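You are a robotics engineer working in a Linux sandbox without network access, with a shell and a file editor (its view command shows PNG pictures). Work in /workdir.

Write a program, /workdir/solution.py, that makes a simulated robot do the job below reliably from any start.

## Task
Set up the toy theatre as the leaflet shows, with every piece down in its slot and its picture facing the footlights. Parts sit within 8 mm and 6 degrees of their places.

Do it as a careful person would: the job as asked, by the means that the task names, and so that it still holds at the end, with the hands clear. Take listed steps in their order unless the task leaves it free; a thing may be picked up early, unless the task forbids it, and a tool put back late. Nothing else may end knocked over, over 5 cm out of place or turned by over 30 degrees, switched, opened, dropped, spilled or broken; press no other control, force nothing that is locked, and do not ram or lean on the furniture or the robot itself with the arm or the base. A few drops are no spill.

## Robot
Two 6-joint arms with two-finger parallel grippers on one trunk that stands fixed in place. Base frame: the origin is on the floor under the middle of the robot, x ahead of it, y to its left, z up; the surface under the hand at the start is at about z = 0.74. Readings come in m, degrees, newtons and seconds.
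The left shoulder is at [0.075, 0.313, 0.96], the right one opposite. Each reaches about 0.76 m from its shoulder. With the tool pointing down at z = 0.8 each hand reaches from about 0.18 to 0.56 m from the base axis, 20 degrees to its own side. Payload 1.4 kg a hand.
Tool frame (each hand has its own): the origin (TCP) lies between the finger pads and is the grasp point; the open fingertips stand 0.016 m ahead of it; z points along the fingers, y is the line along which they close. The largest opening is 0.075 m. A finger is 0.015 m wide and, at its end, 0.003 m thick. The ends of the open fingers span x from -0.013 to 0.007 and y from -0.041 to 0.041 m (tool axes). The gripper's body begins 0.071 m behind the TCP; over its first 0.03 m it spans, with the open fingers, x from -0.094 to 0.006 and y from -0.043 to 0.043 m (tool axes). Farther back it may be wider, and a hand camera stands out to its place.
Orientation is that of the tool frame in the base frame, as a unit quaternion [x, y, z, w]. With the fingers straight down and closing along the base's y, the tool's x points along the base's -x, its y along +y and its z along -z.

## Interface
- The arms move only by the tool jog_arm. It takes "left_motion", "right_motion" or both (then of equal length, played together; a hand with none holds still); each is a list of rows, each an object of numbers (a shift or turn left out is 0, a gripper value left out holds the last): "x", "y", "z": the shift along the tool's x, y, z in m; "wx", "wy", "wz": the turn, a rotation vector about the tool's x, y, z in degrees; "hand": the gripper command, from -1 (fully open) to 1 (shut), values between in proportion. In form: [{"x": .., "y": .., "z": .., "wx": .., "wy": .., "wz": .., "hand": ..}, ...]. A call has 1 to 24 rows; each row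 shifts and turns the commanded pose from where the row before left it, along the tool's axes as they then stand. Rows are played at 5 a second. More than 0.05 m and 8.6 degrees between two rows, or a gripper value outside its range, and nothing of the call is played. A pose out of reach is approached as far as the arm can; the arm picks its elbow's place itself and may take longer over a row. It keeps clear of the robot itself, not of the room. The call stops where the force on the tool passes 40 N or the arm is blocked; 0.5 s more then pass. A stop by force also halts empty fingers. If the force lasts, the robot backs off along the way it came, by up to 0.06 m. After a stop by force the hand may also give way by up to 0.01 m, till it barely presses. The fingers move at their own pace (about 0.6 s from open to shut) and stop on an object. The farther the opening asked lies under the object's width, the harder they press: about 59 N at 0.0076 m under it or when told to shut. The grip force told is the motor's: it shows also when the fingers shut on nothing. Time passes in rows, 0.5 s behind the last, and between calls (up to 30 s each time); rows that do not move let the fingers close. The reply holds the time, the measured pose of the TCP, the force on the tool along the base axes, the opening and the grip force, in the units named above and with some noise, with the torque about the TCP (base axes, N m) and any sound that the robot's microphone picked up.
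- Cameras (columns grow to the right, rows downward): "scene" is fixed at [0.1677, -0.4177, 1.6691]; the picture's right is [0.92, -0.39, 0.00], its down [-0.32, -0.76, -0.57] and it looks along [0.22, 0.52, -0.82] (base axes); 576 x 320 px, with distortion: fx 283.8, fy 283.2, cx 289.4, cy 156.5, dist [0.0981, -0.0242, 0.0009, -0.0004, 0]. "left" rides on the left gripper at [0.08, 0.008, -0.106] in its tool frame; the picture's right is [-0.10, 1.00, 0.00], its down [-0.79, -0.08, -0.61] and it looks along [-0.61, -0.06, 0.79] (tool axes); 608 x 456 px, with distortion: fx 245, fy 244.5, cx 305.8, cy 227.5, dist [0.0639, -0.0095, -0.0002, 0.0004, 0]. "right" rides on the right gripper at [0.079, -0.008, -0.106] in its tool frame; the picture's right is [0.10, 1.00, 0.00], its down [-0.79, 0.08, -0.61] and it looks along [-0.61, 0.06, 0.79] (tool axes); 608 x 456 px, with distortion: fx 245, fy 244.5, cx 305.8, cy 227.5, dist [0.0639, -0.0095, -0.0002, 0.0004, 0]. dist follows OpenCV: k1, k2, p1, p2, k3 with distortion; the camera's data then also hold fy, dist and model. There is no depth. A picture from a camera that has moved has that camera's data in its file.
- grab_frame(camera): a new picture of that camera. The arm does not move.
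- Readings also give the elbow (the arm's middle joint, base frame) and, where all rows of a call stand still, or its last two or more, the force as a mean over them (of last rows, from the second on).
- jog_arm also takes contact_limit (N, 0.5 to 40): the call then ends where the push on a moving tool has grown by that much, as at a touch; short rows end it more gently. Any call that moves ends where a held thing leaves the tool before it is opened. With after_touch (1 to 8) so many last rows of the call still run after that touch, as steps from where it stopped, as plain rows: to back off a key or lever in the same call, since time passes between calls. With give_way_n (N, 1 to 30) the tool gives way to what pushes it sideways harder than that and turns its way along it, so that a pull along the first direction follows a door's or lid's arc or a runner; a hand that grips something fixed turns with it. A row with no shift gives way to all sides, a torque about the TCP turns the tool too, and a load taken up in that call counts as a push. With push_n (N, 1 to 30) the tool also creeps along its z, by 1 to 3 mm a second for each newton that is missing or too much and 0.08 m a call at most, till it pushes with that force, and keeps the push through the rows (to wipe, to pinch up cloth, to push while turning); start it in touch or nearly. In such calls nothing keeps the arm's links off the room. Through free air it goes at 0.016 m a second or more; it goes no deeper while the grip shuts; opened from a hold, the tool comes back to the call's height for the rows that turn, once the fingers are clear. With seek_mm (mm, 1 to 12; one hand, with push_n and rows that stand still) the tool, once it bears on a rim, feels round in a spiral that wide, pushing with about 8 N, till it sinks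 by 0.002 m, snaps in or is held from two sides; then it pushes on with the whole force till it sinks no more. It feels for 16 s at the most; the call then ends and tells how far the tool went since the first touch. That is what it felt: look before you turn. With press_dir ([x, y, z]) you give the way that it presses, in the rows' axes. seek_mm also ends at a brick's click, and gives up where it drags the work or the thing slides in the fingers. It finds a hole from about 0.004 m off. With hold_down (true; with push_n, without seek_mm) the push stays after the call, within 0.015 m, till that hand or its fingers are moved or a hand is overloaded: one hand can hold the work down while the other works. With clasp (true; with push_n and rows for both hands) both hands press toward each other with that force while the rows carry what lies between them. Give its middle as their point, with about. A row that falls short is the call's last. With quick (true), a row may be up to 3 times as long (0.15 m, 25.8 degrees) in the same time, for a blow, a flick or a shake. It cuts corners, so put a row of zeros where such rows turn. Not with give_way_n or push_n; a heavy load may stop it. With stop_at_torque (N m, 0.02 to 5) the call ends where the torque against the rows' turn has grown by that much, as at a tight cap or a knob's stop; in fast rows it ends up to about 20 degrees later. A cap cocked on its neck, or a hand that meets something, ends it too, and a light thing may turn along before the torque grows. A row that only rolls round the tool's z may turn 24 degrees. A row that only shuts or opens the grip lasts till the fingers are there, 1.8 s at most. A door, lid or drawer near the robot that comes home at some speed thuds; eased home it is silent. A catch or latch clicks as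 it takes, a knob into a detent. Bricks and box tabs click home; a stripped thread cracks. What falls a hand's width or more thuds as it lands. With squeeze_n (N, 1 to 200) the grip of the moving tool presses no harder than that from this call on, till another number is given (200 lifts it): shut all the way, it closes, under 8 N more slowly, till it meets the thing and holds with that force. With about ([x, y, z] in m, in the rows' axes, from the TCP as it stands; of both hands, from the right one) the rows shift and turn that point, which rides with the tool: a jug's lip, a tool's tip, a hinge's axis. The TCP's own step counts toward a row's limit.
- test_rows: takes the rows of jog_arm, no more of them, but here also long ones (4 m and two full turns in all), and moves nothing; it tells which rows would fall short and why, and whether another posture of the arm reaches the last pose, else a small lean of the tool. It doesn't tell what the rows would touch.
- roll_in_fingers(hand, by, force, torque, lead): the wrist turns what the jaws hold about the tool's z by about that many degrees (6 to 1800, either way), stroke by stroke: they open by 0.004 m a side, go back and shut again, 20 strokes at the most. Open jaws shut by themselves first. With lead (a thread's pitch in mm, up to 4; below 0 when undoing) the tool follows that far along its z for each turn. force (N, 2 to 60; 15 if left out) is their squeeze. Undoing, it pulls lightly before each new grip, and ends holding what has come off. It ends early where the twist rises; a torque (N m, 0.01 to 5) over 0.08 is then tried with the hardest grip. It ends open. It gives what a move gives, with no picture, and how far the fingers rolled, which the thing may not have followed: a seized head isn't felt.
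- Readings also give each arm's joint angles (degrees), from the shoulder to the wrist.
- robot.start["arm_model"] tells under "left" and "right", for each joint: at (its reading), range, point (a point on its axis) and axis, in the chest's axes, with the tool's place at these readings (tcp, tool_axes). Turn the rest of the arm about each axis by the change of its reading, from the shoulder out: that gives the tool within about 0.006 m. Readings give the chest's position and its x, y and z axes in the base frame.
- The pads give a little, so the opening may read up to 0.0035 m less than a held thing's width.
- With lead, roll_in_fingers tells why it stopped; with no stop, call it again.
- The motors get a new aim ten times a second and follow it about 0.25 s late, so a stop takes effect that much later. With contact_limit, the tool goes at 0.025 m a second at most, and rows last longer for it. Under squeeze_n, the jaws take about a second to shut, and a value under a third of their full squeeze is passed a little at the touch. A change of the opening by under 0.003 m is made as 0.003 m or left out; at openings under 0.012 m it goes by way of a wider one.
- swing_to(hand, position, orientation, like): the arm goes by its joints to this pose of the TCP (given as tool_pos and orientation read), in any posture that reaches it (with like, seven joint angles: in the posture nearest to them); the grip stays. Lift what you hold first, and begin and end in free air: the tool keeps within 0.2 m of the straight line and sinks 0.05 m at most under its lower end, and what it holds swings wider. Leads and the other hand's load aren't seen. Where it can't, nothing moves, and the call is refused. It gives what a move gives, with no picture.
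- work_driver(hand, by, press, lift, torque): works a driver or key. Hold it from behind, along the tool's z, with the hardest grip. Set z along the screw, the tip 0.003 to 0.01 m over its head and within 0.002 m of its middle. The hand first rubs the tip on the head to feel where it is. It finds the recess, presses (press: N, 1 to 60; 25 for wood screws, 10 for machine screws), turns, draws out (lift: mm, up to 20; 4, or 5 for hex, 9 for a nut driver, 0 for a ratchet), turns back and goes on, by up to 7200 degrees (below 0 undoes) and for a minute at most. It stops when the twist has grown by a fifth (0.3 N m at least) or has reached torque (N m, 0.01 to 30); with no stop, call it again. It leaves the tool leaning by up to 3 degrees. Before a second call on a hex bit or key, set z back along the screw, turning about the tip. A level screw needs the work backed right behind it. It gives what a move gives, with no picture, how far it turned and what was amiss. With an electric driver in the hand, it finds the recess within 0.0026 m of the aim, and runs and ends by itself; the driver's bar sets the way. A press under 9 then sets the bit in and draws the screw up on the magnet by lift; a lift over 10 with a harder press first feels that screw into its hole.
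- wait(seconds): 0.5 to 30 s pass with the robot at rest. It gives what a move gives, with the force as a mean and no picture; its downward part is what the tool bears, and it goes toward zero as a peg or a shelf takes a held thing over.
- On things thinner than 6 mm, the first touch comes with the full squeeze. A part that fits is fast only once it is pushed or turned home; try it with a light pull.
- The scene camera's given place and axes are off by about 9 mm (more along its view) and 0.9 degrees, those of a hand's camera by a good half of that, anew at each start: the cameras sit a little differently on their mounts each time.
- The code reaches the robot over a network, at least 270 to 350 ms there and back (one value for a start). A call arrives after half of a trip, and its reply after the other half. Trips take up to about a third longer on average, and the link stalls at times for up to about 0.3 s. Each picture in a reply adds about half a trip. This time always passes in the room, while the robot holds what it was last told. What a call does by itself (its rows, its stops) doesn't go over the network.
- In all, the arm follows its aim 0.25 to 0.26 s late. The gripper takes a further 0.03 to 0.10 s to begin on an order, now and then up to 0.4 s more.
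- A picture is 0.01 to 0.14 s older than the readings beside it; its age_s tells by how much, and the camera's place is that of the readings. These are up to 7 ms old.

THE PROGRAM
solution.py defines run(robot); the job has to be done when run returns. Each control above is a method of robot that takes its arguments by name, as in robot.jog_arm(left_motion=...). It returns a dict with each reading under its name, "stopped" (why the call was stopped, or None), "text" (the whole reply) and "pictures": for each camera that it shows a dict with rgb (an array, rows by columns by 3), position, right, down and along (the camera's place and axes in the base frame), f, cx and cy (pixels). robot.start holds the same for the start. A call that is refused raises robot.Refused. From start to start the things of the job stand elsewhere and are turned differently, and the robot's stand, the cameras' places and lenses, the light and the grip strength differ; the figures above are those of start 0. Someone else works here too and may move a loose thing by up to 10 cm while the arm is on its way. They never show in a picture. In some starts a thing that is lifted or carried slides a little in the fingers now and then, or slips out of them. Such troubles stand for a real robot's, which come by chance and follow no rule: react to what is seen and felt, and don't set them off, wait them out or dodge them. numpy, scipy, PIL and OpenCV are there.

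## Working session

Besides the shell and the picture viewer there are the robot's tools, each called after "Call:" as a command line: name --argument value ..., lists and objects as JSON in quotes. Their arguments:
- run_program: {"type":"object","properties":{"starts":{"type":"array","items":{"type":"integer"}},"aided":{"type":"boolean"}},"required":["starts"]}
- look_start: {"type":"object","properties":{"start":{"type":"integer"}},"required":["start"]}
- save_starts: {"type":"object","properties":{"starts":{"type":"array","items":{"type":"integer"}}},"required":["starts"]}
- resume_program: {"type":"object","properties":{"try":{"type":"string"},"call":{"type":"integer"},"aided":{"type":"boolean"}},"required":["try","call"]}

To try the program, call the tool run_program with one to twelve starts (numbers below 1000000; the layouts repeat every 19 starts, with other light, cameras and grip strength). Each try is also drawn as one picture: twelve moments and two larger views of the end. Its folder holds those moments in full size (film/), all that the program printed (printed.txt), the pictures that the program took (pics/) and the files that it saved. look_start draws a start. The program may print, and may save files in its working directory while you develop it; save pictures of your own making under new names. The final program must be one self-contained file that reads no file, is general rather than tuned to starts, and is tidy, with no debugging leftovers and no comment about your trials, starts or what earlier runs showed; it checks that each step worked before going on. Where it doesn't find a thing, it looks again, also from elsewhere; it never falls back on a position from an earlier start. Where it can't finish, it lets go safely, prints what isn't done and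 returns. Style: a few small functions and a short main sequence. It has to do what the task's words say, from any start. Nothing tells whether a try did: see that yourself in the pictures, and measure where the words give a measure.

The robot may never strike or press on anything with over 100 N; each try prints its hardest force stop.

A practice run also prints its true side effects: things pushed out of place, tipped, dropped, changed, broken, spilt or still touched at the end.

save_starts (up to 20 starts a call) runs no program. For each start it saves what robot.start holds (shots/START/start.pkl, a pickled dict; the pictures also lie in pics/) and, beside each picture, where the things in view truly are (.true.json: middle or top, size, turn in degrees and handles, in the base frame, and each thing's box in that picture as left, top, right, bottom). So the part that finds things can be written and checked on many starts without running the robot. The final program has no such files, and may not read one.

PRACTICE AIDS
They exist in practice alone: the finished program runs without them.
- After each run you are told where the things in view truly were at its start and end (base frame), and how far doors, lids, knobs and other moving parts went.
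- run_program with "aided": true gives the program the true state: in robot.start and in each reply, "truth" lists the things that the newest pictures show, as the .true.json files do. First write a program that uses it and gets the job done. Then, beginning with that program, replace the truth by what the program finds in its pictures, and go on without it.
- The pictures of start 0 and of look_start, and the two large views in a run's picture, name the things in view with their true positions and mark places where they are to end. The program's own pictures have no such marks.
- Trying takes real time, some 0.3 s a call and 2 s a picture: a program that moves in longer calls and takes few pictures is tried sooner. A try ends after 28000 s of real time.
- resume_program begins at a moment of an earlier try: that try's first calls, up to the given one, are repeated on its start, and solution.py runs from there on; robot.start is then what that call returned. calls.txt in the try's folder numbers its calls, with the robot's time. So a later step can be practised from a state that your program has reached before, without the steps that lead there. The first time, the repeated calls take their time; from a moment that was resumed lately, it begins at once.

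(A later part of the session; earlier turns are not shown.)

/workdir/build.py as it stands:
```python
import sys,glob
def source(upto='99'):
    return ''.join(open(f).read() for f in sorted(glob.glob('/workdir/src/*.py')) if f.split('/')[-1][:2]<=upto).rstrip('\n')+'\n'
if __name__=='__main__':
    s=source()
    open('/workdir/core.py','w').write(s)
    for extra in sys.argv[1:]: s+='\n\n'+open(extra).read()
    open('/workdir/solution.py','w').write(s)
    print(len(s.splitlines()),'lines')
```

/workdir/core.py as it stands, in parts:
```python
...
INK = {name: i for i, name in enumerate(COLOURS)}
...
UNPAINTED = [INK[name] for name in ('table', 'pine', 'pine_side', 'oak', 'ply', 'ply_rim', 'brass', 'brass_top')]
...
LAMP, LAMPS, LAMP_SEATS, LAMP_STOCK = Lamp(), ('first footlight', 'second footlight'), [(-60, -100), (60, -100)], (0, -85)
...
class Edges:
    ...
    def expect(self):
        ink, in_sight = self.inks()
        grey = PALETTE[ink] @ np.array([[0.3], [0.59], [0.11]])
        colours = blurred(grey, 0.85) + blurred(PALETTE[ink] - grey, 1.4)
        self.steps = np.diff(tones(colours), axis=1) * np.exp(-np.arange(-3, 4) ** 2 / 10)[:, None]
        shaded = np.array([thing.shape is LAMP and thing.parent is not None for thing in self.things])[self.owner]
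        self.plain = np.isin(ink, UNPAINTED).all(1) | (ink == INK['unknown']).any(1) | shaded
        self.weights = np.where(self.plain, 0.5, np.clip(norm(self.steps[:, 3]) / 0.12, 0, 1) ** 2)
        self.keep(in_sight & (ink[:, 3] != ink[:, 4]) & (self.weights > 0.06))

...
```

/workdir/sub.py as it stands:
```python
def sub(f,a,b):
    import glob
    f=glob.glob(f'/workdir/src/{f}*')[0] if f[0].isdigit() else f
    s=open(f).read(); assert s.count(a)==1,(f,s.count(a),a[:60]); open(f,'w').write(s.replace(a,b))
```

```bash
cd /workdir && cat src/90_actions.py src/99_main.py dev.py
```

```text
# ---------------------------------------------------------------- handling things

TAPS = [np.sqrt(max(n - 1, 0)) * MM * np.array([np.sin(2.4 * n), np.cos(2.4 * n)]) for n in range(12)]
IN_HAND = spread([1.2, 0.2, 1.2], [0.3, 1.2, 0.3])


def near(shop, arm, tool):
    """Brings an arm to the open space that is nearest to a tool pose."""
    q = arm.reach(tool)
    if arm.room(q) < 0:
        raise Trouble(f'a place is beyond the {arm.side} arm')
    shop.go(arm, way_out(Space(arm, shop.other(arm) if shop.other(arm).load else None), q)[0][-1])


def grasp(shop, arm, part, index, turn=np.eye(4)):
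    """Shuts a hand on a part, and returns the grip as it came out. For a grip by the edges the fingertips feel for the ground."""
    thing, grip, width = shop.things[part.name], turn @ part.grips[index], part.widths[index]
    by_edges = not part.is_lamp and width > 0.01
    arm.set_gap(width + AJAR)
    near(shop, arm, thing.pose() @ grip @ BACK_OFF)
    view = shop.look(arm.side)
    if not shop.holding(thing):
        confirm(shop, view, thing)
    shop.go(arm, arm.reach(thing.pose() @ grip @ BACK_OFF))
    shop.look(arm.side)
    arm.line(thing.pose() @ grip @ rigid((0, 0, 0.004 * by_edges)), 0.005, free=not by_edges)
    arm.set_gap(0)
    if abs(arm.gap + MM - width) > (7 if by_edges else 2.2) * MM:
        arm.release()
        confirm(shop, shop.look(arm.side), thing)
        raise Trouble(f'the fingers missed the {part.name}')
    miss = twist_between(thing.pose() @ grip, arm.pose()) * [1, 0, 1, 0, 1, 0]
    return grip @ rigid(miss[:3], miss[3:])


def hold(arm, thing, grip):
    thing.put(arm.link, inverse(grip), spread(0, 2) if thing.shape is LAMP else spread(2, 4) * (arm.gap > 0.01))
    thing.doubt(IN_HAND, arm.pose())
    arm.load = thing
    arm.servo.doubt(0.15 * DEG)


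def take(shop, part):
    cost, arm, index = first_grip(shop, part)
    if np.isinf(cost):
        raise Trouble(f'the {part.name} cannot be reached')
    with part.trying(index):
        thing = shop.things[part.name]
        hold(arm, thing, grasp(shop, arm, part, index, best_turn(arm, part, thing.pose(), index)[1]))
        arm.line(shifted(arm.pose(), UP * (part.depth + 0.008)), 0.004)


def hand_over(shop, giver, part, index):
    thing, taker = giver.load, shop.other(giver)
    turn = part.turns[np.argmin(part.handover_costs(*giver.grip())[:, index])]
    with part.trying(index):
        shop.go(giver, meeting(giver, taker, turn @ part.grips[index], part.widths[index]))
        confirm(shop, examine(shop, taker, part, thing.pose()), thing)
        hold(taker, thing, grasp(shop, taker, part, index, turn))
        giver.release()


def lay_down(shop, arm, part, pose):
    thing = arm.load
    pose = pose @ best_turn(arm, part, pose)[1]
    near(shop, arm, shifted(pose @ inverse(thing.local), UP * 0.015))
    shop.look(arm.side)
    arm.line([shifted(pose @ inverse(thing.local), UP * z) for z in (0.015, MM)], 0.004)
    put_loose(shop.scene, part.name, pose).may_have_slid(3, 6)
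    arm.release()


def raised(part, pose, place):
    """How far the highest of a part's feet is over the bottom of its slot."""
    return (carried(pose, part.feet) - carried(place, part.feet))[:, 2].max()


def insert(shop, arm, part, board, place):
    """Lowers a held part lightly into a slot. Where it meets the rim, it is lifted and tried again, each time a little farther aside."""
    def tool(height, aside=(0, 0)):
        return board.pose() @ rigid((*aside, height)) @ place @ turn @ inverse(thing.local)

    def left_to_go():
        return raised(part, thing.pose(), board.pose() @ place)

    thing, watcher, hover = arm.load, shop.watcher(arm), part.depth + 0.012
    turn = best_turn(arm, part, board.pose() @ place)[1]
    near(shop, arm, tool(hover))
    confirm(shop, shop.look(arm.side), board)
    if watcher is not arm:
        confirm(shop, examine(shop, watcher, part, tool(part.depth) @ thing.local, arm.reach(tool(part.depth))), thing)
    if np.isinf(working_strain(arm, part, tool(0), arm.gap + MM)):
        raise Trouble(f'the {part.name} has shifted in the fingers')
    shop.go(arm, arm.reach(tool(hover)))
    for aside in TAPS:
        confirm(shop, shop.look(arm.side), board)
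        arm.line(tool(part.depth + 0.005, aside), 0.003)
        shop.look(watcher.side)
        arm.line([tool(part.depth + 0.002, aside), tool(part.depth - 0.01, aside)], 0.003, free=False)
        shop.look(watcher.side)
        if left_to_go() < part.depth - 0.0065:
            arm.line(tool(-MM), 0.003, free=False)
            if left_to_go() < 0.005:
                thing.put(board, place, IN_SLOT)
                arm.release()
                return check_slot(shop, part, board, place)
        arm.line(shifted(arm.pose(), UP * (hover - left_to_go())), 0.004)
    raise Trouble(f'the {part.name} does not go into its slot')


def check_slot(shop, part, board, place):
    """Measures whether a part has come to rest down in a slot."""
    thing = shop.things[part.name]
    arms = sorted(shop.arms.values(), key=lambda arm: -norm(arm.pose()[:3, 3] - thing.pose()[:3, 3]))
    for attempt, arm in enumerate(arms[:1] + arms[::-1]):
        thing.put(board, place, spread([2, 4, 1], 1.5))
        view = examine(shop, arm, part, thing.pose()) if attempt else shop.look(arm.side)
        confirm(shop, view, board)
        if view.shares.get(thing, 0) > 0.65:
            if raised(part, thing.local, place) > 0.004 or norm(carried(thing.local, part.points) - carried(place, part.points)).max() > 0.008:
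                raise Trouble(f'the {part.name} is not down in its slot')
            thing.put(board, shifted(place, [thing.local[0, 3] - place[0, 3], 0, 0]), IN_SLOT)
            return
    shop.lose(thing)
    raise Trouble(f'the {part.name} is not seen in its slot')


def carry_on(shop, arm, part):
    """Seats a held part, or else changes the grip in the cheapest way. Tells whether the part is seated."""
    stage = shop.things['stage']
    direct = best_turn(arm, part, stage.pose() @ part.seat)[0]
    options = [(direct, insert, (stage, part.seat))]
    if direct > REGRIP:
        seating = costs_at(shop, part, stage.pose() @ part.seat)
        options += [(best_turn(arm, part, board.pose() @ place)[0] + rest, insert, (board, place))
                    for board, place, _, rest in by_rests(shop, part, seating)]
        for handovers in (1, 2):
            if min(option[0] for option in options) > seating.min() + handovers * HANDOVER + 2:
                onward = with_handover(part, seating) if handovers > 1 else seating
                costs = part.handover_costs(*arm.grip()).min(0) + part.faults + onward[list(SIDES).index(shop.other(arm).side)]
                options.append((costs.min(), hand_over, (np.argmin(costs),)))
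    cost, action, arguments = best = min(options, key=lambda option: option[0])
    if np.isinf(cost):
        raise Trouble(f'the {part.name} cannot be brought to its slot')
    action(shop, arm, part, *arguments)
    return best is options[0]


def put_aside(shop, arm, part):
    """Leaves a held part on a free spot of the table, as low down as the grip allows."""
    poses = random_poses((0.2, -0.55, 0), (0.55, 0.55, 0), 4000)
    poses[:, 2, 3] = TABLE_Z + (LAMP.RADIUS if part.is_lamp else 0.003) - (poses[:, 2, :3] @ part.points.T).min(1)
    heights = poses[:, 2, 3] + poses[:, 2, :3] @ part.points.mean(0)
    costs = strain(Space(arm), shifted(poses @ inverse(arm.load.local), UP * 0.006)[None]) + 100 * heights
    if np.isinf(costs.min()):
        raise Trouble(f'there is no room for the {part.name}')
    lay_down(shop, arm, part, poses[np.argmin(costs)])


# ---------------------------------------------------------------- bringing a board within reach

SLIDE_LIMIT, TURN_LIMIT = 0.042, 22


def awkwardness(shop, board, parts, enough=np.inf):
    """How far it goes beyond an easy reach to take the remaining parts from a board, or to seat them on it, each in its turn."""
    before, stage, total = shop.scene.state(), shop.things['stage'], 0
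    for part in parts:
        thing = shop.things[part.name]
        if board in (stage, thing.parent) and total < enough:
            costs = costs_at(shop, part, stage.pose() @ part.seat if board is stage else thing.pose()) + part.faults - part.faults.min()
            total += np.clip(costs.min() - 3.5, 0, 15)
        thing.parent, thing.local = stage, part.seat
    shop.scene.restore(before)
    return total


def slides_freely(shop, board, goal):
    moving, way = shop.scene.with_riders(board), twist_between(board.pose(), goal)
    points = np.vstack([board.shape.edges(None)[0][::5]] + [carried(thing.local, thing.shape.balls()[0]) for thing in moving[1:]])
    gaps = [gap_around(shop, carried(board.pose() @ rigid(way[:3] * t, way[3:] * t), points), moving) for t in np.linspace(0, 1, 4)]
    return min(gaps) > min(gaps[0] - MM, 0.01)


def best_handle(shop, board, goal, parts):
    """The cost of sliding a board by a cutout that stands in it, with the arm, that part and the index of the grip.

    The pinch bears little torque, so the grip should lie on the line along which the table's friction acts.
    """
    start, way, options = board.pose(), twist_between(board.pose(), goal), [(np.inf,)]
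    pull = np.r_[way[:2], 0.15 ** 2 * way[5]] / np.hypot(norm(way[:2]), 0.15 * way[5])
    for part, arm in product(parts, shop.arms.values()):
        thing = shop.things.get(part.name)
        if thing and thing.parent is board and not part.is_lamp:
            x, y, height = (thing.local @ part.grips)[:, :3, 3].T
            costs = np.where(part.widths < 0.01, part.faults / 3, np.inf) + 60 * np.abs(pull[2] - x * pull[1] + y * pull[0]) + 40 * height
            for board.local in (goal, start):
                tools = thing.pose() @ part.grips
                costs += strain(Space(arm, None, 0.005 + AJAR, without=thing), np.array([tools, tools @ BACK_OFF]))
            options.append((costs.min(), arm, part, np.argmin(costs)))
    return min(options, key=lambda option: option[0])


def better_place(shop, board, parts, left):
    """A place close to a board's own from which its parts are easier to reach, and the handle to slide it by; or None."""
    start, home, best = board.pose(), shop.homes[board.name], None
    least = awkwardness(shop, board, left)
    shifts = [np.zeros(3)] + [size * SLIDE_LIMIT * np.array([-np.cos(a), np.sin(a), 0]) for size in (0.5, 1) for a in np.arange(-2, 3) * 35 * DEG]
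    for shift, turn in product(shifts if least > 2 else [], np.array([0, -0.5, 0.5, -1, 1]) * TURN_LIMIT * DEG):
        goal = shifted(home @ rigid(turn=(0, 0, turn)), shift)
        if norm(twist_between(start, goal) * [1, 1, 0, 0, 0, 0.15]) > 0.01 and slides_freely(shop, board, goal):
            board.local = goal
            cost = 1 + awkwardness(shop, board, left, least)
            board.local = start
            handle = best_handle(shop, board, goal, parts) if cost < least else (np.inf,)
            if cost + handle[0] / 4 < least:
                least, best = cost + handle[0] / 4, (goal, *handle[1:])
    return best


def slide(shop, board, goal, arm, part, index):
    """Slides a board over the table. The soft arm lags behind its aim, so the aim is carried on by what is still missing."""
    with part.trying(index):
        grasp(shop, arm, part, index)
    held, lead = inverse(board.pose()) @ arm.pose(), np.eye(4)
    try:
        for _ in range(3):
            arm.line(goal @ lead @ held, 0.003, free=False)
            x, y, _, _, _, turn = twist_between(board.pose(), arm.pose() @ inverse(held))
            board.local = board.local @ rigid((x, y, 0), (0, 0, turn))
            board.may_have_slid(6, 3)
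            confirm(shop, shop.look(arm.side), board)
            x, y, _, _, _, turn = twist_between(board.pose(), goal)
            if np.hypot(x, y) < 0.004 and abs(turn) < 2.5 * DEG:
                break
            lead = lead @ rigid(0.7 * np.clip([x, y, 0], -0.015, 0.015), (0, 0, 0.7 * np.clip(turn, -8 * DEG, 8 * DEG)))
    finally:
        arm.line(arm.pose(), free=False)
        arm.release()
        board.may_have_slid(2, 1)
    shop.look(arm.side)


def bring_within_reach(shop, parts, left):
    for name in ('stage', *HOLDERS):
        plan = better_place(shop, shop.things[name], parts, left)
        if plan:
            slide(shop, shop.things[name], *plan)


# ---------------------------------------------------------------- the job

def share_out_sockets(shop, lamps):
    """Gives each footlight the socket that makes the two easiest to seat."""
    def effort(places):
        for lamp, place in zip(lamps, places):
            lamp.seat = standing(*place)
        return sum(min(first_grip(shop, lamp)[0], 100) for lamp in lamps)

    effort(min(permutations(LAMP_SEATS), key=effort))


def advance(shop, parts, left):
    """Takes the next step with the first of the parts that are left. Tells whether that part is now seated."""
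    part = left[0]
    find_boards(shop)
    for name in LAMPS:
        if name not in shop.things:
            find_lamp(shop, name)
    arm = shop.holding(shop.things[part.name])
    if arm:
        return carry_on(shop, arm, part)
    if part is parts[0]:
        share_out_sockets(shop, parts[:2])
    if not part.is_lamp:
        bring_within_reach(shop, parts, left)
    take(shop, part)
    return False


def install(shop, parts, left):
    """Works on the first of the parts that are left until it is seated. Tells whether that came about."""
    for _ in range(16):
        try:
            if advance(shop, parts, left):
                return True
        except Trouble as trouble:
            print(f'{left[0].name}: {trouble}')
            shop.recover()
    return False


def finish(shop, left):
    """Lays down what a hand still holds, and takes both hands away."""
    for arm in shop.arms.values():
        try:
            if arm.load:
                put_aside(shop, arm, left[0])
            shop.rest(arm)
        except Trouble as trouble:
            print(f'The {arm.side} hand could not be cleared: {trouble}')


def run(robot):
    shop = Workshop(robot)
    parts = [Part(name, place) for name, place in zip(LAMPS, LAMP_SEATS)] + [Part(name, piece.seat) for name, piece in CUTOUTS.items()]
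    left = list(parts)
    for camera in ('scene', 'left', 'right'):
        shop.look(camera, robot.start['pictures'][camera])
    survey(shop)
    while left and install(shop, parts, left):
        left.pop(0)
    finish(shop, left)
    print('Not done: ' + ', '.join(part.name for part in left) if left else 'The theatre is set up.')
import pickle, time as _time, os, traceback, builtins
np.set_printoptions(linewidth=200, suppress=True, precision=2)
class Recorder:
    def __init__(self, robot):
        self.robot, self.start, self.Refused, self.log, self.t = robot, robot.start, robot.Refused, [('start', {}, self.strip(robot.start))], 0
    def strip(self, r):
        return dict(r, pictures={c: {k: v for k, v in p.items() if k != 'rgb'} for c, p in r.get('pictures', {}).items()})
    def __getattr__(self, name):
        def call(**kw):
            try: r = getattr(self.robot, name)(**kw)
            except self.robot.Refused as e:
                self.log.append((name, kw, dict(refused=str(e)))); raise
            self.log.append((name, kw, self.strip(r))); self.t = r.get('time_s', self.t)
            if r.get('stopped') or 'heard' in r.get('text', '').lower() or 'sound' in r.get('text', '').lower(): say('!!', r.get('stopped'), '|', r['text'].split('time_s')[0][-300:].replace('\n', ' '))
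            return r
        return call
    def save(self): pickle.dump(self.log, open('log.pkl', 'wb')); pickle.dump((_SNAPS, _MOVES), open('snaps.pkl', 'wb'))
def overlay(view, name):
    im = cv2.resize(np.uint8(np.clip(view.rgb * (0.7 + 0.3 * view.clear[..., None]), 0, 255)), None, fx=1.5, fy=1.5, interpolation=cv2.INTER_CUBIC)
    for f in view.__dict__.get('fits', []):
        for s, g in zip(view.project(f.edges.points()), f.good):
            cv2.circle(im, (int((s[0] + .5) * 24 - 8), int((s[1] + .5) * 24 - 8)), 10, (0, 255, 0) if g else (255, 0, 255), -1, cv2.LINE_AA, 4)
    cv2.imwrite(name, im[..., ::-1], [cv2.IMWRITE_JPEG_QUALITY, 85])
_accept = View.accept
def _logged_accept(self, fit):
    self.__dict__.setdefault('fits', []).append(fit); _accept(self, fit)
View.accept = _logged_accept
_look = Workshop.look
class _Pickler(pickle.Pickler):
    def persistent_id(self, x):
        if isinstance(x, Recorder): return 'robot'
        if isinstance(x, (Shape, Lamp)): return next(n for n, s in SHAPES.items() if s is x)
        if isinstance(x, type) and x.__name__ in ('Workshop', 'Scene', 'Frame', 'Linkage', 'Arm', 'Servo'): return 'class ' + x.__name__
        if isinstance(x, dict) and x.get("pictures") and any("rgb" in p for p in x["pictures"].values()): return ('reading', Recorder.strip(None, x))
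def snapshot(shop, name):
    import io, zlib
    f = io.BytesIO(); _Pickler(f).dump(shop); _SNAPS[name] = zlib.compress(f.getvalue(), 1)
_SNAPS = {}
def _logged_look(self, camera, *a, **k):
    snapshot(self, (len(self.robot.log) - (1 if a else 0), camera))
    view = _look(self, camera, *a, **k); n = len(self.robot.log) - 1
    loads = {a.load for a in self.arms.values()}
    say(f'look {camera}', ' '.join(f'{m.name[:7]}:{f:.2f}' for m, f in view.shares.items() if m.parent is None or m in loads or f < .65), 'LOST' * bool(self.lost), *self.lost,
        *[f'grip{mmdeg(twist_between(_GRIP[0], inverse(t.local)))}' for t in loads if t and _GRIP], *[f'seat{where(self)}' for t in loads if t and _PART])
    if hasattr(view, 'rgb'): overlay(view, f'v{n:03d}_{camera}.jpg')
    return view
Workshop.look = _logged_look
_REC, _GRIP, _PART = [], [], []
def where(shop):
    part, board, place = _PART; return mmdeg(twist_between(board.pose() @ place, shop.things[part.name].pose()))
def say(*a):
    r = _REC[0]
    with open('dev.txt', 'a') as f: builtins.print(f'[{len(r.log) - 1} {r.t:.0f}s]', *a, file=f)
def print(*a):
    say('PRINT', *a); builtins.print(f'[{len(_REC[0].log) - 1}]', *a)
def mmdeg(t): return np.round(t / spread(1, 1), 1)
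def _brief(x):
    if isinstance(x, Arm): return x.side
    if isinstance(x, (Part, Frame)): return x.name
    if isinstance(x, np.ndarray) and x.shape == (4, 4): return f'{np.round(x[:3, 3] * 1000)}'
    if isinstance(x, tuple): return '(' + ' '.join(map(_brief, x)) + ')'
    if isinstance(x, (float, np.floating)): return f'{x:.3g}'
    if isinstance(x, (str, int, np.integer, bool, np.bool_)): return str(x)
    return '-' if x is None else ''
def _trace(name, result=False):
    f = globals()[name]
    def g(*a, **k):
        if name == 'insert': _PART[:] = a[2:5]
        if name in ('take', 'hand_over', 'lay_down'): _PART[:] = []
        if name == 'hold': _GRIP[:] = [a[2]]
        if name == 'grasp': G = a[2].grips[a[3]]; say('  grip', np.round(G[:3, 3] * 1000), 'z', G[:3, 2], 'y', G[:3, 1])
        if not result: say(name.upper(), *map(_brief, a))
        t = _time.process_time(); out = f(*a, **k)
        if name == 'grasp': say('  got', mmdeg(twist_between(G, out)), 'gap', a[1].gap)
        if result and (out is not None or name != 'better_place'): say(' ', name, *map(_brief, a), '->', _brief(out), f'cpu {_time.process_time() - t:.1f}')
        return out
    globals()[name] = g
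for _n in ('take', 'hand_over', 'lay_down', 'insert', 'slide', 'find_lamp', 'finish', 'grasp', 'hold', 'check_slot'): _trace(_n)
for _n in ('first_grip', 'better_place', 'search_lamp', 'raised'): _trace(_n, True)
_line = Arm.line
def _logged_line(self, goals, *a, **k):
    _line(self, goals, *a, **k); e = np.reshape(goals, (-1, 4, 4))[-1]
    say('  line', self.side, 'miss', np.round((self.pose()[:3, 3] - e[:3, 3]) * 1000, 1), mmdeg(twist_between(e, self.pose()))[3:], 'F', self.reading.get(self.side + '_force'))
Arm.line = _logged_line
_follow, _MOVES = Arm.follow, []
def _logged_follow(self, postures, free=True, **k):
    m = dict(side=self.side, q0=self.q, aim0=self.aim, postures=np.array(postures), free=free, servo=self.servo.values.copy(), load=self.load and self.load.name)
    _follow(self, postures, free, **k); _MOVES.append(dict(m, n=len(self.robot.log) - 1, q=self.q, aim=self.aim))
Arm.follow = _logged_follow
def recorded(body):
    def run(robot):
        rec = Recorder(robot); _REC[:] = [rec]; t = _time.time()
        try: body(rec)
        except Exception: say(traceback.format_exc()); builtins.print(traceback.format_exc()[-900:])
        rec.save(); builtins.print('calls', len(rec.log), 'robot', round(rec.t), 'real', round(_time.time() - t), 'cpu', round(_time.process_time()))
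    return run
run = recorded(run)
```

```bash
cd /workdir && cat tmp/l1.py runlib.py truthlib.py && cat oracle.py && cat exp4.py
```

```text
import sys,re,time; sys.path.insert(0,'/workdir')
import core as g, numpy as np, cv2, runlib
np.set_printoptions(linewidth=200,suppress=True,precision=2)
cases=[('014_start20',41,(.6,-.244,1)),('014_start24',16,(.248,-.161,1)),('014_start24',60,(.485,.381,1)),('013_start23',33,(.309,-.271,0)),('013_start23',35,(.309,-.271,0)),('013_start23',50,(.309,-.271,0)),
 ('013_start21',18,(.597,.07,1)),('013_start21',31,(.597,.07,1)),('013_start21',16,(.262,-.196,1)),('013_start23',16,(.267,-.262,1)),('013_start23',18,(.563,.364,1)),('013_start23',21,(.267,-.262,1)),('013_start23',23,(.267,-.262,1)),('014_start24',97,(.225,0,0)),('014_start24',221,(.225,0,0)),('014_start24',43,None),('014_start24',50,None),('012',38,None)]
ims=[]; fits=[]
_bf=g.best_fit
def bf(view,things,*a,**k):
    f=_bf(view,things,*a,**k)
    if f and things[0].shape is g.LAMP:
        view.frame.scene.error=f.error; fits.append((f,view.project(f.edges.points()),things[0].pose())); view.frame.scene.error=0*f.error
    return f
g.best_fit=bf; runs={}
for run,c,T in cases:
    R=runs.get(run) or runs.setdefault(run,runlib.Run(run))
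    shop,cam,pic=R.shop(c,vars(g))
    for n in g.LAMPS:
        if n in shop.things and (T is None or g.norm(shop.things[n].pose()[:2,3]-T[:2])<.03): del shop.things[n]
    v=shop.look(cam,pic); B=[b for b in g.bulbs(v) if T is None or g.norm(b[1][:2]-T[:2])<.07]
    if not B: print(run,c,'no bulb'); continue
    fits.clear(); ok=g.search_lamp(v,'first footlight',B[0][1])
    if not fits: print(run,c,'no fit'); continue
    f,sp,P=max(fits,key=lambda x:x[0].merit)
    print(run,c,f'contrast {B[0][0]:.2f}',ok,f'share {f.share:.2f} merit {f.merit:.1f} n {len(sp)}', 'est',g.carried(P,g.LAMP.middle)*1000,P[:3,1],'true',T)
    m=sp.mean(0).round().astype(int); im=cv2.getRectSubPix(np.uint8(np.clip(v.rgb,0,255))[...,::-1].copy(),(81,81),tuple(map(float,m))); im=cv2.resize(im,None,fx=4,fy=4,interpolation=cv2.INTER_CUBIC)
    for s,gd,pl in zip(sp,f.good,f.edges.plain): cv2.circle(im,tuple(np.int32((s-m+40.5)*4)),2 if pl else 3,(0,255,0) if gd else (255,0,255),-1)
    cv2.putText(im,f'{run[-2:]}:{c} {f.share:.2f}',(3,14),0,.5,(255,255,0)); ims.append(im)
ims+=[0*ims[0]]*(-len(ims)%6); cv2.imwrite('tmp/m.jpg',np.vstack([np.hstack(ims[i:i+6]) for i in range(0,len(ims),6)]))
"""Loads a run: logged replies with pictures, and snapshots of the workshop before each look."""
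import os, pickle, glob, cv2, io, zlib
class Run:
    def __init__(s, path, snaps=None):
        s.path=os.path.abspath(path) if '/' in path else glob.glob(f'/workdir/runs/{path}*')[0]; s.L=pickle.load(open(s.path+'/log.pkl','rb'))
        files=sorted(glob.glob(s.path+'/pics/*.png'),key=lambda f:int(f.split('/')[-1].split('_')[0]))
        s.files={(0,c):f'{s.path}/pics/000_{c}.png' for c in ('scene','left','right')}
        s.files.update(zip([(i,c) for i,x in enumerate(s.L) if i for c in x[2].get('pictures',{})],files[3:]))
        f=snaps or s.path+'/snaps.pkl'
        if os.path.exists(f): s.snaps,s.moves=pickle.load(open(f,'rb'))
    def reply(s,i):
        r=dict(s.L[i][2]); r['pictures']={c:dict(p,rgb=cv2.imread(s.files[i,c])[...,::-1].copy()) for c,p in r.get('pictures',{}).items()}; return r
    def shop(s,i,C,camera=None):
        """The workshop before look i, with the classes of namespace C; and camera, picture."""
        camera=camera or next(iter(s.L[i][2]['pictures']))
        class U(pickle.Unpickler):
            def persistent_load(u,p):
                if p=='robot': return None
                if isinstance(p,tuple): return p[1]
                return C[p[6:]] if p.startswith('class ') else C['SHAPES'][p]
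        return U(io.BytesIO(zlib.decompress(s.snaps[i,camera]))).load(),camera,s.reply(i)['pictures'][camera]
"""A workshop filled from the truth of a saved start (planning tests)."""
import pickle, json, numpy as np
from types import SimpleNamespace
def things_of(s):
    T={}
    for c in ('scene','left','right'):
        for x in json.load(open(f'/workdir/shots/{s}/pics/000_{c}.true.json'))['things']: T[x['name'],tuple(x['centre'])]=x
    return list(T.values())
def fill(g,shop,s,lamp_turn=0):
    T=things_of(s)
    for x in T:
        name={'theatre stage':'stage','scenery holder':'left holder' if x['centre'][1]>0 else 'right holder'}.get(x['name'])
        if name: shop.found(g.put_loose(shop.scene,name,g.board_pose(name,*x['centre'][:2],x['yaw']*g.DEG)))
    lamps(g,shop,s,lamp_turn)
def lamps(g,shop,s,lamp_turn=0):
    T=things_of(s)
    L=[x for x in T if 'foot' in x['name']]
    if len(L)<2: L.append(dict(centre=[.6,.3,.76]))
    for n,x in zip(g.LAMPS,L):
        c=x['centre']
        g.put_loose(shop.scene,n,g.rigid((c[0],c[1],g.TABLE_Z+g.LAMP.PEG),(np.pi/2,0,0)) if c[2]>.757 else g.rigid(c,(0,0,(x['yaw']+lamp_turn)*g.DEG))@g.rigid((0,-.006,0)))
def shop_for(g,s,**k):
    start=pickle.load(open(f'/workdir/shots/{s}/start.pkl','rb'))
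    shop=g.Workshop(SimpleNamespace(start=start))
    for c in ('scene','left','right'): shop.look(c,start['pictures'][c])
    leaflet=shop.things['leaflet'].pose() if 'leaflet' in shop.things else None
    shop=g.Workshop(SimpleNamespace(start=start)); fill(g,shop,s,**k)
    if leaflet is not None: shop.found(g.put_loose(shop.scene,'leaflet',leaflet))
    return shop
"""Planning test: kinematic robot, true poses instead of pictures."""
import truthlib, sys, os, shutil, pickle, json, build, numpy as np
from types import SimpleNamespace
class Refused(Exception): pass
def go(s):
    d=f'/workdir/tmp/or{s}'; shutil.rmtree(d,ignore_errors=True); os.makedirs(d); os.chdir(d)
    C={}; exec(compile(build.source(),'core.py','exec'),C); g=SimpleNamespace(**C)
    start=pickle.load(open(f'/workdir/shots/{s}/start.pkl','rb'))
    things={}
    for c in ('scene','left','right'):
        for x in json.load(open(f'/workdir/shots/{s}/pics/000_{c}.true.json'))['things']: things[x['name'],tuple(x['centre'])]=x
    shops=[]
    class Mock:
        def __init__(m):
            m.Refused=Refused; m.start=start; m.r=dict(start); m.t=0
            m.T={c:g.tool_pose(c,g.read_posture(c,start)) for c in g.SIDES}
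        def jog_arm(m,**k):
            for c in m.T:
                for row in k.get(c+'_motion',[]):
                    v=lambda n:row.get(n,0); m.t+=.2
                    m.T[c]=m.T[c]@g.rigid((v('x'),v('y'),v('z')),np.radians([v('wx'),v('wy'),v('wz')]))
                    if 'hand' in row: m.r[c+'_finger_gap']=max(W[0]-.001,(1-row['hand'])*.0375)
                q=np.degrees(g.joint_angles(c,m.T[c])); sg=g.SIDES[c]
                m.r[c+'_joint angles']=[-sg*q[0],q[1],0,q[2],q[3],90+sg*q[4],-sg*q[5]]; m.r[c+'_tool_pos']=m.T[c][:3,3]
            m.t+=1; m.r.update(time_s=m.t,pictures={},text='',stopped=None); return dict(m.r)
    W=[0]
    _grasp=C['grasp']
    def grasp(shop,arm,part,index): W[0]=part.widths[index]; return _grasp(shop,arm,part,index)
    C['grasp']=grasp
    g.Servo.lead=lambda self,ways:0*ways
    real_look=g.Workshop.look
    def look(shop,camera,picture=None):
        if picture is not None:
            real_look(shop,camera,picture)
            if camera=='right':
                truthlib.lamps(g,shop,s)
        v=SimpleNamespace(shares={t:1. for t in shop.things.values()})
        if camera!='scene' and picture is None:
            arm=shop.arms[camera]; eye=(arm.pose()@arm.camera.local)
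        return v
    g.Workshop.look=look
    _vp=C['viewpoint']
    def vp(*a):
        w,q=_vp(*a); C['say'](f'  viewpoint {a[0].arm.side} worth {w:.2f} . .'); return w,q
    C['viewpoint']=vp
    exec(compile(open('/workdir/dev.py').read(),'dev.py','exec'),C)
    import io,contextlib
    o=io.StringIO()
    with contextlib.redirect_stdout(o): C['run'](Mock())
    L=open('dev.txt').read().splitlines()
    ev=[' '.join(l.split()[2:]) for l in L if any(k in l for k in ('HAND_OVER','SLIDE','LAY_DOWN'))]
    ins=[' '.join(l.split()[3:]) for l in L if 'INSERT' in l]; ev+=['REST '+a for a,b in zip(ins,ins[1:]) if a.split()[1]==b.split()[1]]
    vw=[l.split()[-3] for l in L if 'viewpoint' in l]
    return f'== {s}: '+' | '.join(ev)+'\n   views '+' '.join(vw)+'\n   '+'\n   '.join(dict.fromkeys(o.getvalue().strip().splitlines()))[-900:]
if __name__=='__main__':
    from multiprocessing import Pool
    with Pool(2,maxtasksperchild=1) as P:
        for r in P.imap(go,list(map(int,sys.argv[1:])) or range(19)): print(r,flush=True)
def drop_test(robot):
    shop = Workshop(robot)
    for camera in ('scene', 'left', 'right'):
        shop.look(camera, robot.start['pictures'][camera])
    survey(shop)
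    rng = np.random.default_rng(int(abs(robot.start['right_tool_pos'][1]) * 1e4))
    names = list(CUTOUTS)
    for name in LAMPS:
        try: find_lamp(shop, name)
        except Trouble as t: print(t)
    parts = [Part(n, p) for n, p in zip(LAMPS, LAMP_SEATS)] + [Part(n, CUTOUTS[n].seat) for n in names if rng.uniform() < 0.75 or n == 'teal wave']
    for part in parts:
        try:
            find_boards(shop)
            take(shop, part)
            thing = shop.things[part.name]; arm = shop.holding(thing)
            goal = shifted(shop.things['stage'].pose() @ part.seat @ best_turn(arm, part, shop.things['stage'].pose() @ part.seat)[1] @ inverse(thing.local), UP * 0.04)
            q = arm.reach(goal)
            if arm.room(q) < 0 or Space(arm, shop.other(arm)).clearance(q)[0] < 0.005:
                q = arm.reach(shifted(arm.pose(), (shop.things['stage'].pose()[:3, 3] - arm.pose()[:3, 3]) * [0, 0.6, 0] + [-0.05, 0, 0.08]))
            shop.rest(shop.other(arm), q)
            path = find_path(Space(arm, shop.other(arm)), arm.q, q)
            n = max(3, int(len(path) * rng.uniform(0.15, 0.9)))
            rows = arm.rows
            steps = path[:n][::-3][::-1]
            arm.follow(steps[:-1]) if len(steps) > 1 else None
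            arm.jog([dict(r, hand=0.0) for r in rows(arm.q, steps[-1])] + [{}], may_stop=True); arm.lose_aim()
            where_ = thing.pose()
            say('DROPPED', part.name, np.round(carried(where_, part.shape.middle) * 1000))
            arm.load = None; del shop.things[part.name]; _PART[:] = []
            centre = np.r_[carried(where_, part.shape.middle)[:2], 0.77]
            arm.line(shifted(arm.pose(), UP * 0.02))
            for k in (0, 2, 4):
                shop.watch(shop.free_arms(), centre + RNG.uniform(-0.12, 0.12, (30, 3)) * [1, 1, 0], AROUND[k] + UP, 0.3)
            shop.look('scene')
        except Trouble as t:
            print(part.name, t)
            for a in shop.arms.values():
                if a.load: del shop.things[a.load.name]; a.release()
run = recorded(drop_test)
```

```bash
cd /workdir && sed -n 1,90p runs/014_start20/dev.txt | cut -c1-200; ls runs/014_start20 | head -80
```

```text
[0 0s] look scene stage:0.99 left ho:0.89 right h:0.94 leaflet:0.92 
[0 0s] look left left ho:0.99 stage:0.99 right h:0.99 
[0 0s] look right right h:0.94 stage:1.00 leaflet:0.79 
[2 10s] look left right h:0.98 stage:0.97 left ho:0.96 leaflet:1.00 
[4 13s] look left stage:1.00 left ho:0.86 castle:0.59 leaflet:0.88 
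[6 17s] look left right h:0.90 left ho:0.95 stage:0.99 leaflet:0.97 
[9 25s] look right right h:0.99 left ho:0.79 tree:0.60 stage:0.99 leaflet:0.80 
[11 29s] look right right h:0.96 leaflet:1.00 
[13 33s] look right right h:0.95 stage:0.99 left ho:0.87 leaflet:1.00 
[14 36s] FIND_LAMP  first footlight
[16 41s] look left stage:0.96 right h:0.92 
[16 41s]   search_lamp  first footlight  -> True cpu 0.8
[16 41s] FIND_LAMP  second footlight
[18 48s] look right right h:0.94 
[18 48s]   search_lamp  second footlight  -> True cpu 0.7
[18 48s] TAKE  first footlight
[18 48s]   first_grip  first footlight -> (3.45 left 4) cpu 0.3
[18 48s]   grip [ 0. 20.  0.] z [ 0. -1.  0.] y [0. 0. 1.]
[18 48s] GRASP  left first footlight 4 [0. 0. 0.]
[21 56s] look left stage:0.99 right h:1.00 first f:0.89 
[23 58s] look left stage:0.99 right h:0.97 first f:0.88 
[24 61s]   line left miss [ 0.   1.9 -0.3] [0.  0.2 0.4] F [-1.4, 0.6, 1.8]
[25 62s]   got [  -1.2   -0.7    0.4    0.3    0.1 -150. ] gap 0.0164
[25 62s] HOLD left first footlight [-1. 20. -1.]
[26 64s]   line left miss [ 0.   0.8 -1. ] [ 0.  -0.2  0.1] F [1.3, -1.0, -3.7]
[29 76s] DROPPED first footlight [370. 155. 875.]
[30 77s] !! None | 
[30 77s]   line left miss [ 1.5 -0.3  0.5] [-0.1  0.1  0. ] F [-0.8, -0.4, -2.2]
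[32 80s] look left right h:0.98 stage:1.00 left ho:0.98 leaflet:1.00 
[34 83s] look left stage:1.00 right h:0.98 left ho:1.00 leaflet:0.87 
[36 86s] look left stage:0.98 left ho:0.78 sky:0.33 leaflet:0.89 
[37 86s] look scene right h:0.95 left ho:0.96 stage:0.97 second :1.00 leaflet:0.92 
[37 86s] TAKE  second footlight
[37 86s]   first_grip  second footlight -> (4.93 right 5) cpu 0.2
[37 86s]   grip [-2. 20.  0.] z [ 0.17 -0.98  0.  ] y [0. 0. 1.]
[37 86s] GRASP  right second footlight 5 [0. 0. 0.]
[41 97s] look right right h:0.89 second :0.42 
[41 97s] PRINT second footlight the second footlight is not seen where it was
[41 97s] TAKE  teal wave
[41 97s]   first_grip  teal wave -> (8.22 left 167) cpu 0.1
[41 97s]   grip [-52.  24.   0.] z [ 0.5  -0.87  0.  ] y [-0. -0. -1.]
[41 97s] GRASP  left teal wave 167 [0. 0. 0.]
[46 113s] look left right h:0.95 
[48 115s] look left right h:0.94 
[49 118s]   line left miss [ 1.8 -2.   5.5] [-0.1 -0.5 -0.3] F [-3.1, 6.4, -0.1]
[50 120s]   got [-4.8  0.  -3.5  0.  -0.6  0. ] gap 0.0042
[50 120s] HOLD left teal wave [-50.  29.   0.]
[51 122s]   line left miss [ 3.4  0.4 -1.2] [-0.2  0.1 -0. ] F [0.5, 0.1, -1.7]
[54 130s] !! None | 
[54 130s] DROPPED teal wave [ 446.  -64. 1056.]
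[55 131s]   line left miss [-1.7  1.8  6.8] [-1.  -0.5  1. ] F [-8.2, 4.2, -6.1]
[57 134s] look left right h:0.72 ship:0.51 lightho:0.64 cliff:0.51 stage:0.93 
[59 139s] look left right h:0.87 stage:0.70 
[61 143s] look left right h:0.73 arch:0.58 stage:0.56 leaflet:0.92 
[62 143s] look scene right h:0.69 arch:0.52 left ho:0.96 stage:0.95 leaflet:0.90 
[62 143s] TAKE  blue wave
[62 143s]   first_grip  blue wave -> (3.41 left 245) cpu 0.1
[62 143s]   grip [ 0. 36.  0.] z [ 0. -1.  0.] y [0. 0. 1.]
[62 143s] GRASP  left blue wave 245 [0. 0. 0.]
[65 151s] look left left ho:0.92 
[67 154s] look left left ho:0.91 
[68 157s]   line left miss [ 1.5 -0.9 -3.1] [0.3 0.4 0.3] F [-0.5, 1.2, 2.0]
[69 158s]   got [1.  0.  4.  0.  0.4 0. ] gap 0.0042
[69 158s] HOLD left blue wave [ 1. 32.  0.]
[70 160s]   line left miss [-0.6 -0.9 -4.3] [-0.1  0.3  0. ] F [0.2, 0.3, -1.6]
[73 165s] !! None | 
[73 165s] DROPPED blue wave [424. 454. 968.]
[74 167s]   line left miss [-1.1 -0.7  3.2] [ 0.3 -0.2 -0. ] F [-3.8, -2.3, -3.0]
[76 171s] look left left ho:0.94 stage:1.00 
[78 175s] look left left ho:0.95 right h:0.54 stage:0.98 leaflet:0.88 
[80 182s] look left left ho:0.83 castle:0.41 leaflet:0.64 
[81 182s] look scene right h:0.74 arch:0.61 left ho:0.95 stage:0.97 leaflet:0.89 
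[81 182s] TAKE  castle
[81 182s]   first_grip  castle -> (9.45 left 620) cpu 0.8
[81 182s]   grip [ 0. 82. 16.] z [ 0.   -0.34 -0.94] y [-1.  0.  0.]
[81 182s] GRASP  left castle 620 [0. 0. 0.]
[85 194s] look left left ho:0.89 stage:0.87 
[87 196s] look left left ho:0.86 stage:0.85 
[88 199s]   line left miss [-0.9  0.1  2. ] [-0.3 -0.5  0.3] F [-3.0, -2.7, 0.5]
[89 201s]   got [-1.3  0.   3.1  0.  -0.3  0. ] gap 0.037
[89 201s] HOLD left castle [ 0. 82. 12.]
[90 203s]   line left miss [-0.6 -0.3  0.9] [-0.3 -0.3  0.1] F [-0.1, 0.2, -2.9]
[94 215s] !! None | 
[94 215s] DROPPED castle [ 663.  416. 1153.]
[95 216s]   line left miss [  1.2   1.9 -10. ] [-0.2  1.   0.1] F [-0.1, 0.3, -2.0]
[97 221s] look left left ho:0.82 stage:0.92 leaflet:0.59 
[99 224s] look left stage:0.91 left ho:0.30 right h:0.71 arch:0.64 leaflet:0.58 LOST left holder
[101 230s] look left stage:0.43 leaflet:0.88 left ho:0.99 
[102 230s] look scene right h:0.78 lightho:0.64 left ho:0.62 tree:0.26 sky:0.62 stage:0.98 leaflet:0.89 
[102 230s] TAKE  tree
calls.txt
dev.txt
film
film.png
log.pkl
pics
printed.txt
snaps.pkl
solution.py
v000_left.jpg
v000_right.jpg
v000_scene.jpg
v002_left.jpg
v004_left.jpg
v006_left.jpg
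v009_right.jpg
v011_right.jpg
v013_right.jpg
v016_left.jpg
v018_right.jpg
v021_left.jpg
v023_left.jpg
v032_left.jpg
v034_left.jpg
v036_left.jpg
v037_scene.jpg
v041_right.jpg
v046_left.jpg
v048_left.jpg
v057_left.jpg
v059_left.jpg
v061_left.jpg
v062_scene.jpg
v065_left.jpg
v067_left.jpg
v076_left.jpg
v078_left.jpg
v080_left.jpg
v081_scene.jpg
v085_left.jpg
v087_left.jpg
v097_left.jpg
v099_left.jpg
v101_left.jpg
v102_scene.jpg
v106_left.jpg
v108_left.jpg
v119_left.jpg
v121_left.jpg
v123_left.jpg
v124_scene.jpg
v128_left.jpg
v130_left.jpg
v135_left.jpg
v136_scene.jpg
v139_left.jpg
v141_left.jpg
v150_left.jpg
v152_left.jpg
v155_left.jpg
v156_scene.jpg
```

```bash
cd /workdir && python3 build.py dev.py && time python3 tmp/l1.py
```

```text
2159 lines
014_start20 41 contrast 0.52 True share 0.90 merit 20.3 n 51 est [ 595.06 -241.1   760.14] [0. 0. 1.] true (0.6, -0.244, 1)
014_start24 16 contrast 0.24 False share 0.66 merit 15.0 n 69 est [ 247.72 -158.55  760.03] [-0. -0.  1.] true (0.248, -0.161, 1)
014_start24 60 contrast 0.39 True share 0.69 merit 14.6 n 61 est [485.3  373.4  760.06] [-0.  0.  1.] true (0.485, 0.381, 1)
013_start23 33 contrast 0.30 False share 0.55 merit 5.2 n 35 est [ 323.77 -259.97  748.96] [-0.9   0.43 -0.  ] true (0.309, -0.271, 0)
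013_start23 35 contrast 0.21 False share 0.56 merit 5.3 n 37 est [ 308.84 -268.06  748.84] [ 0.36  0.93 -0.  ] true (0.309, -0.271, 0)
013_start23 50 contrast 0.57 True share 0.84 merit 23.9 n 68 est [ 306.94 -271.68  748.99] [ 0.33  0.94 -0.  ] true (0.309, -0.271, 0)
013_start21 18 contrast 0.39 False share 0.67 merit 12.7 n 51 est [598.88  76.66 760.06] [-0. -0.  1.] true (0.597, 0.07, 1)
013_start21 31 contrast 0.31 True share 0.88 merit 26.8 n 72 est [598.38  80.98 760.05] [-0. -0.  1.] true (0.597, 0.07, 1)
013_start21 16 contrast 0.50 True share 0.91 merit 25.7 n 64 est [ 261.81 -192.08  760.13] [-0.  0.  1.] true (0.262, -0.196, 1)
013_start23 16 contrast 0.52 True share 0.84 merit 23.3 n 66 est [ 266.08 -262.86  760.12] [-0. -0.  1.] true (0.267, -0.262, 1)
013_start23 18 contrast 0.25 True share 0.83 merit 23.3 n 69 est [560.76 363.89 760.07] [-0. -0.  1.] true (0.563, 0.364, 1)
013_start23 21 contrast 0.50 True share 0.88 merit 20.7 n 54 est [ 266.33 -261.64  760.13] [-0.  0.  1.] true (0.267, -0.262, 1)
013_start23 23 contrast 0.47 True share 0.90 merit 21.3 n 53 est [ 265.65 -261.49  760.13] [-0. -0.  1.] true (0.267, -0.262, 1)
014_start24 97 contrast 0.34 False share 0.57 merit 9.0 n 54 est [223.83  -2.02 749.01] [ 0.16 -0.99 -0.  ] true (0.225, 0, 0)
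014_start24 221 contrast 0.42 True share 0.76 merit 14.1 n 46 est [220.55  -2.55 748.96] [ 0.28 -0.96 -0.  ] true (0.225, 0, 0)
014_start24 43 no bulb
014_start24 50 contrast 0.17 False share 0.61 merit 4.1 n 31 est [746.   641.72 749.06] [0.37 0.93 0.  ] true None
012 38 contrast 0.38 True share 0.76 merit 19.6 n 69 est [550.96 298.98 760.05] [-0. -0.  1.] true None
real	0m25.018s
user	0m48.551s
sys	0m0.275s
```

View /workdir/tmp/m.jpg

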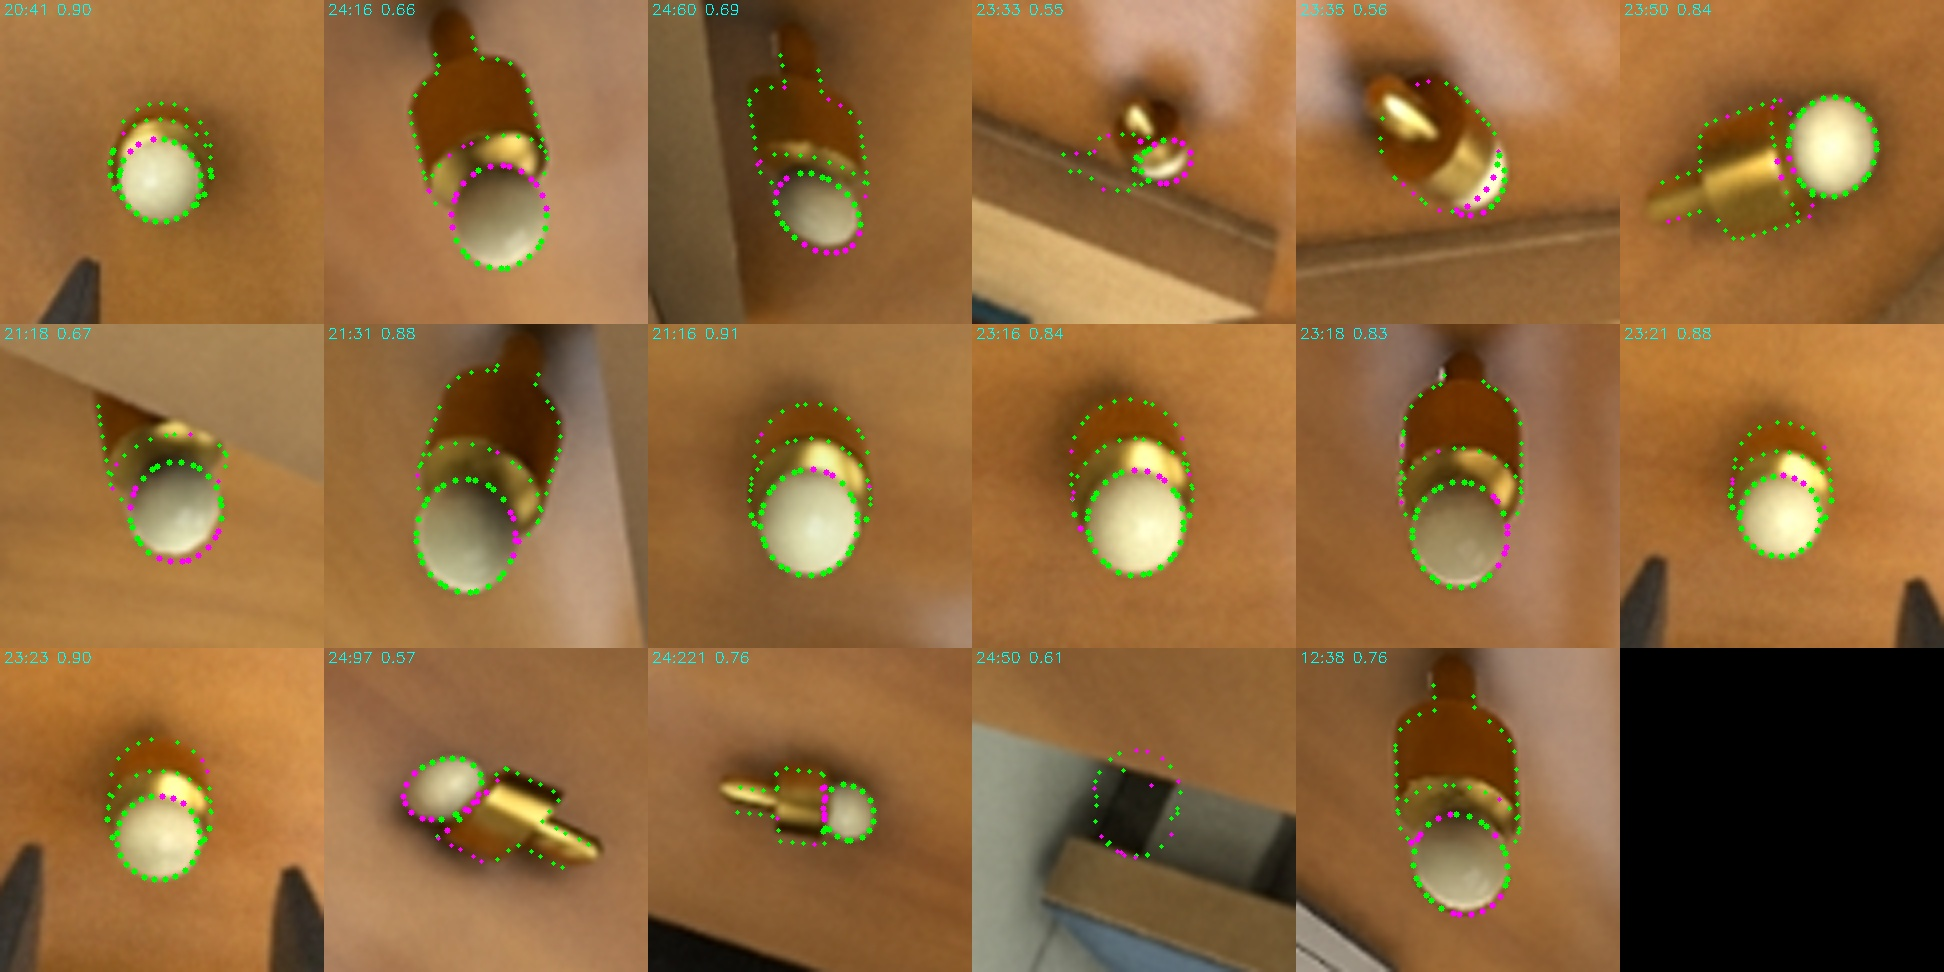

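```bash
cd /workdir && python3 - <<'E'
from sub import sub
sub('40',"""        shaded = np.array([thing.shape is LAMP and thing.parent is not None for thing in self.things])[self.owner]
        self.plain = np.isin(ink, UNPAINTED).all(1) | (ink == INK['unknown']).any(1) | shaded
""","""        shiny = np.array([thing.shape is LAMP for thing in self.things])[self.owner]
        self.plain = np.isin(ink, UNPAINTED).all(1) | (ink == INK['unknown']).any(1) | shiny
""")
E
python3 build.py dev.py && time python3 tmp/l1.py
```

```text
2159 lines
014_start20 41 contrast 0.52 True share 0.96 merit 15.6 n 51 est [ 594.94 -241.13  760.15] [0. 0. 1.] true (0.6, -0.244, 1)
014_start24 16 contrast 0.24 True share 0.94 merit 21.1 n 71 est [ 247.71 -158.6   760.03] [-0. -0.  1.] true (0.248, -0.161, 1)
014_start24 60 contrast 0.39 True share 0.80 merit 13.8 n 61 est [485.33 373.68 760.04] [0. 0. 1.] true (0.485, 0.381, 1)
013_start23 33 contrast 0.30 False share 0.87 merit 6.0 n 23 est [ 306.58 -263.9   748.98] [ 0.7   0.71 -0.  ] true (0.309, -0.271, 0)
013_start23 35 contrast 0.21 True share 0.80 merit 12.4 n 55 est [ 324.21 -260.26  748.98] [-0.89  0.45 -0.  ] true (0.309, -0.271, 0)
013_start23 50 contrast 0.57 True share 0.88 merit 18.4 n 69 est [ 306.96 -271.63  749.  ] [ 0.33  0.94 -0.  ] true (0.309, -0.271, 0)
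013_start21 18 contrast 0.39 True share 0.75 merit 10.1 n 51 est [599.53  77.18 760.13] [-0. -0.  1.] true (0.597, 0.07, 1)
013_start21 31 contrast 0.31 True share 0.79 merit 15.9 n 72 est [599.    81.68 760.11] [ 0. -0.  1.] true (0.597, 0.07, 1)
013_start21 16 contrast 0.50 True share 0.75 merit 12.8 n 64 est [ 262.12 -191.79  760.16] [0. 0. 1.] true (0.262, -0.196, 1)
013_start23 16 contrast 0.52 True share 0.92 merit 18.9 n 66 est [ 266.07 -262.87  760.14] [-0. -0.  1.] true (0.267, -0.262, 1)
013_start23 18 contrast 0.25 True share 0.83 merit 15.9 n 66 est [561.3  364.61 760.13] [ 0. -0.  1.] true (0.563, 0.364, 1)
013_start23 21 contrast 0.50 True share 0.89 merit 14.2 n 53 est [ 266.34 -261.71  760.15] [-0.  0.  1.] true (0.267, -0.262, 1)
013_start23 23 contrast 0.47 True share 0.92 merit 15.2 n 53 est [ 265.66 -261.49  760.14] [-0. -0.  1.] true (0.267, -0.262, 1)
014_start24 97 contrast 0.34 True share 0.82 merit 12.9 n 55 est [220.39  -2.32 748.97] [ 0.34 -0.94 -0.  ] true (0.225, 0, 0)
014_start24 221 contrast 0.42 True share 0.97 merit 12.5 n 40 est [223.65  -1.85 749.01] [ 0.14 -0.99 -0.  ] true (0.225, 0, 0)
014_start24 43 no bulb
014_start24 50 contrast 0.17 True share 0.76 merit 8.3 n 41 est [758.67 662.99 749.03] [-0.56 -0.83  0.  ] true None
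012 38 contrast 0.38 True share 1.00 merit 22.7 n 70 est [550.57 298.28 760.03] [ 0. -0.  1.] true None
real	0m24.753s
user	0m47.965s
sys	0m0.367s
```

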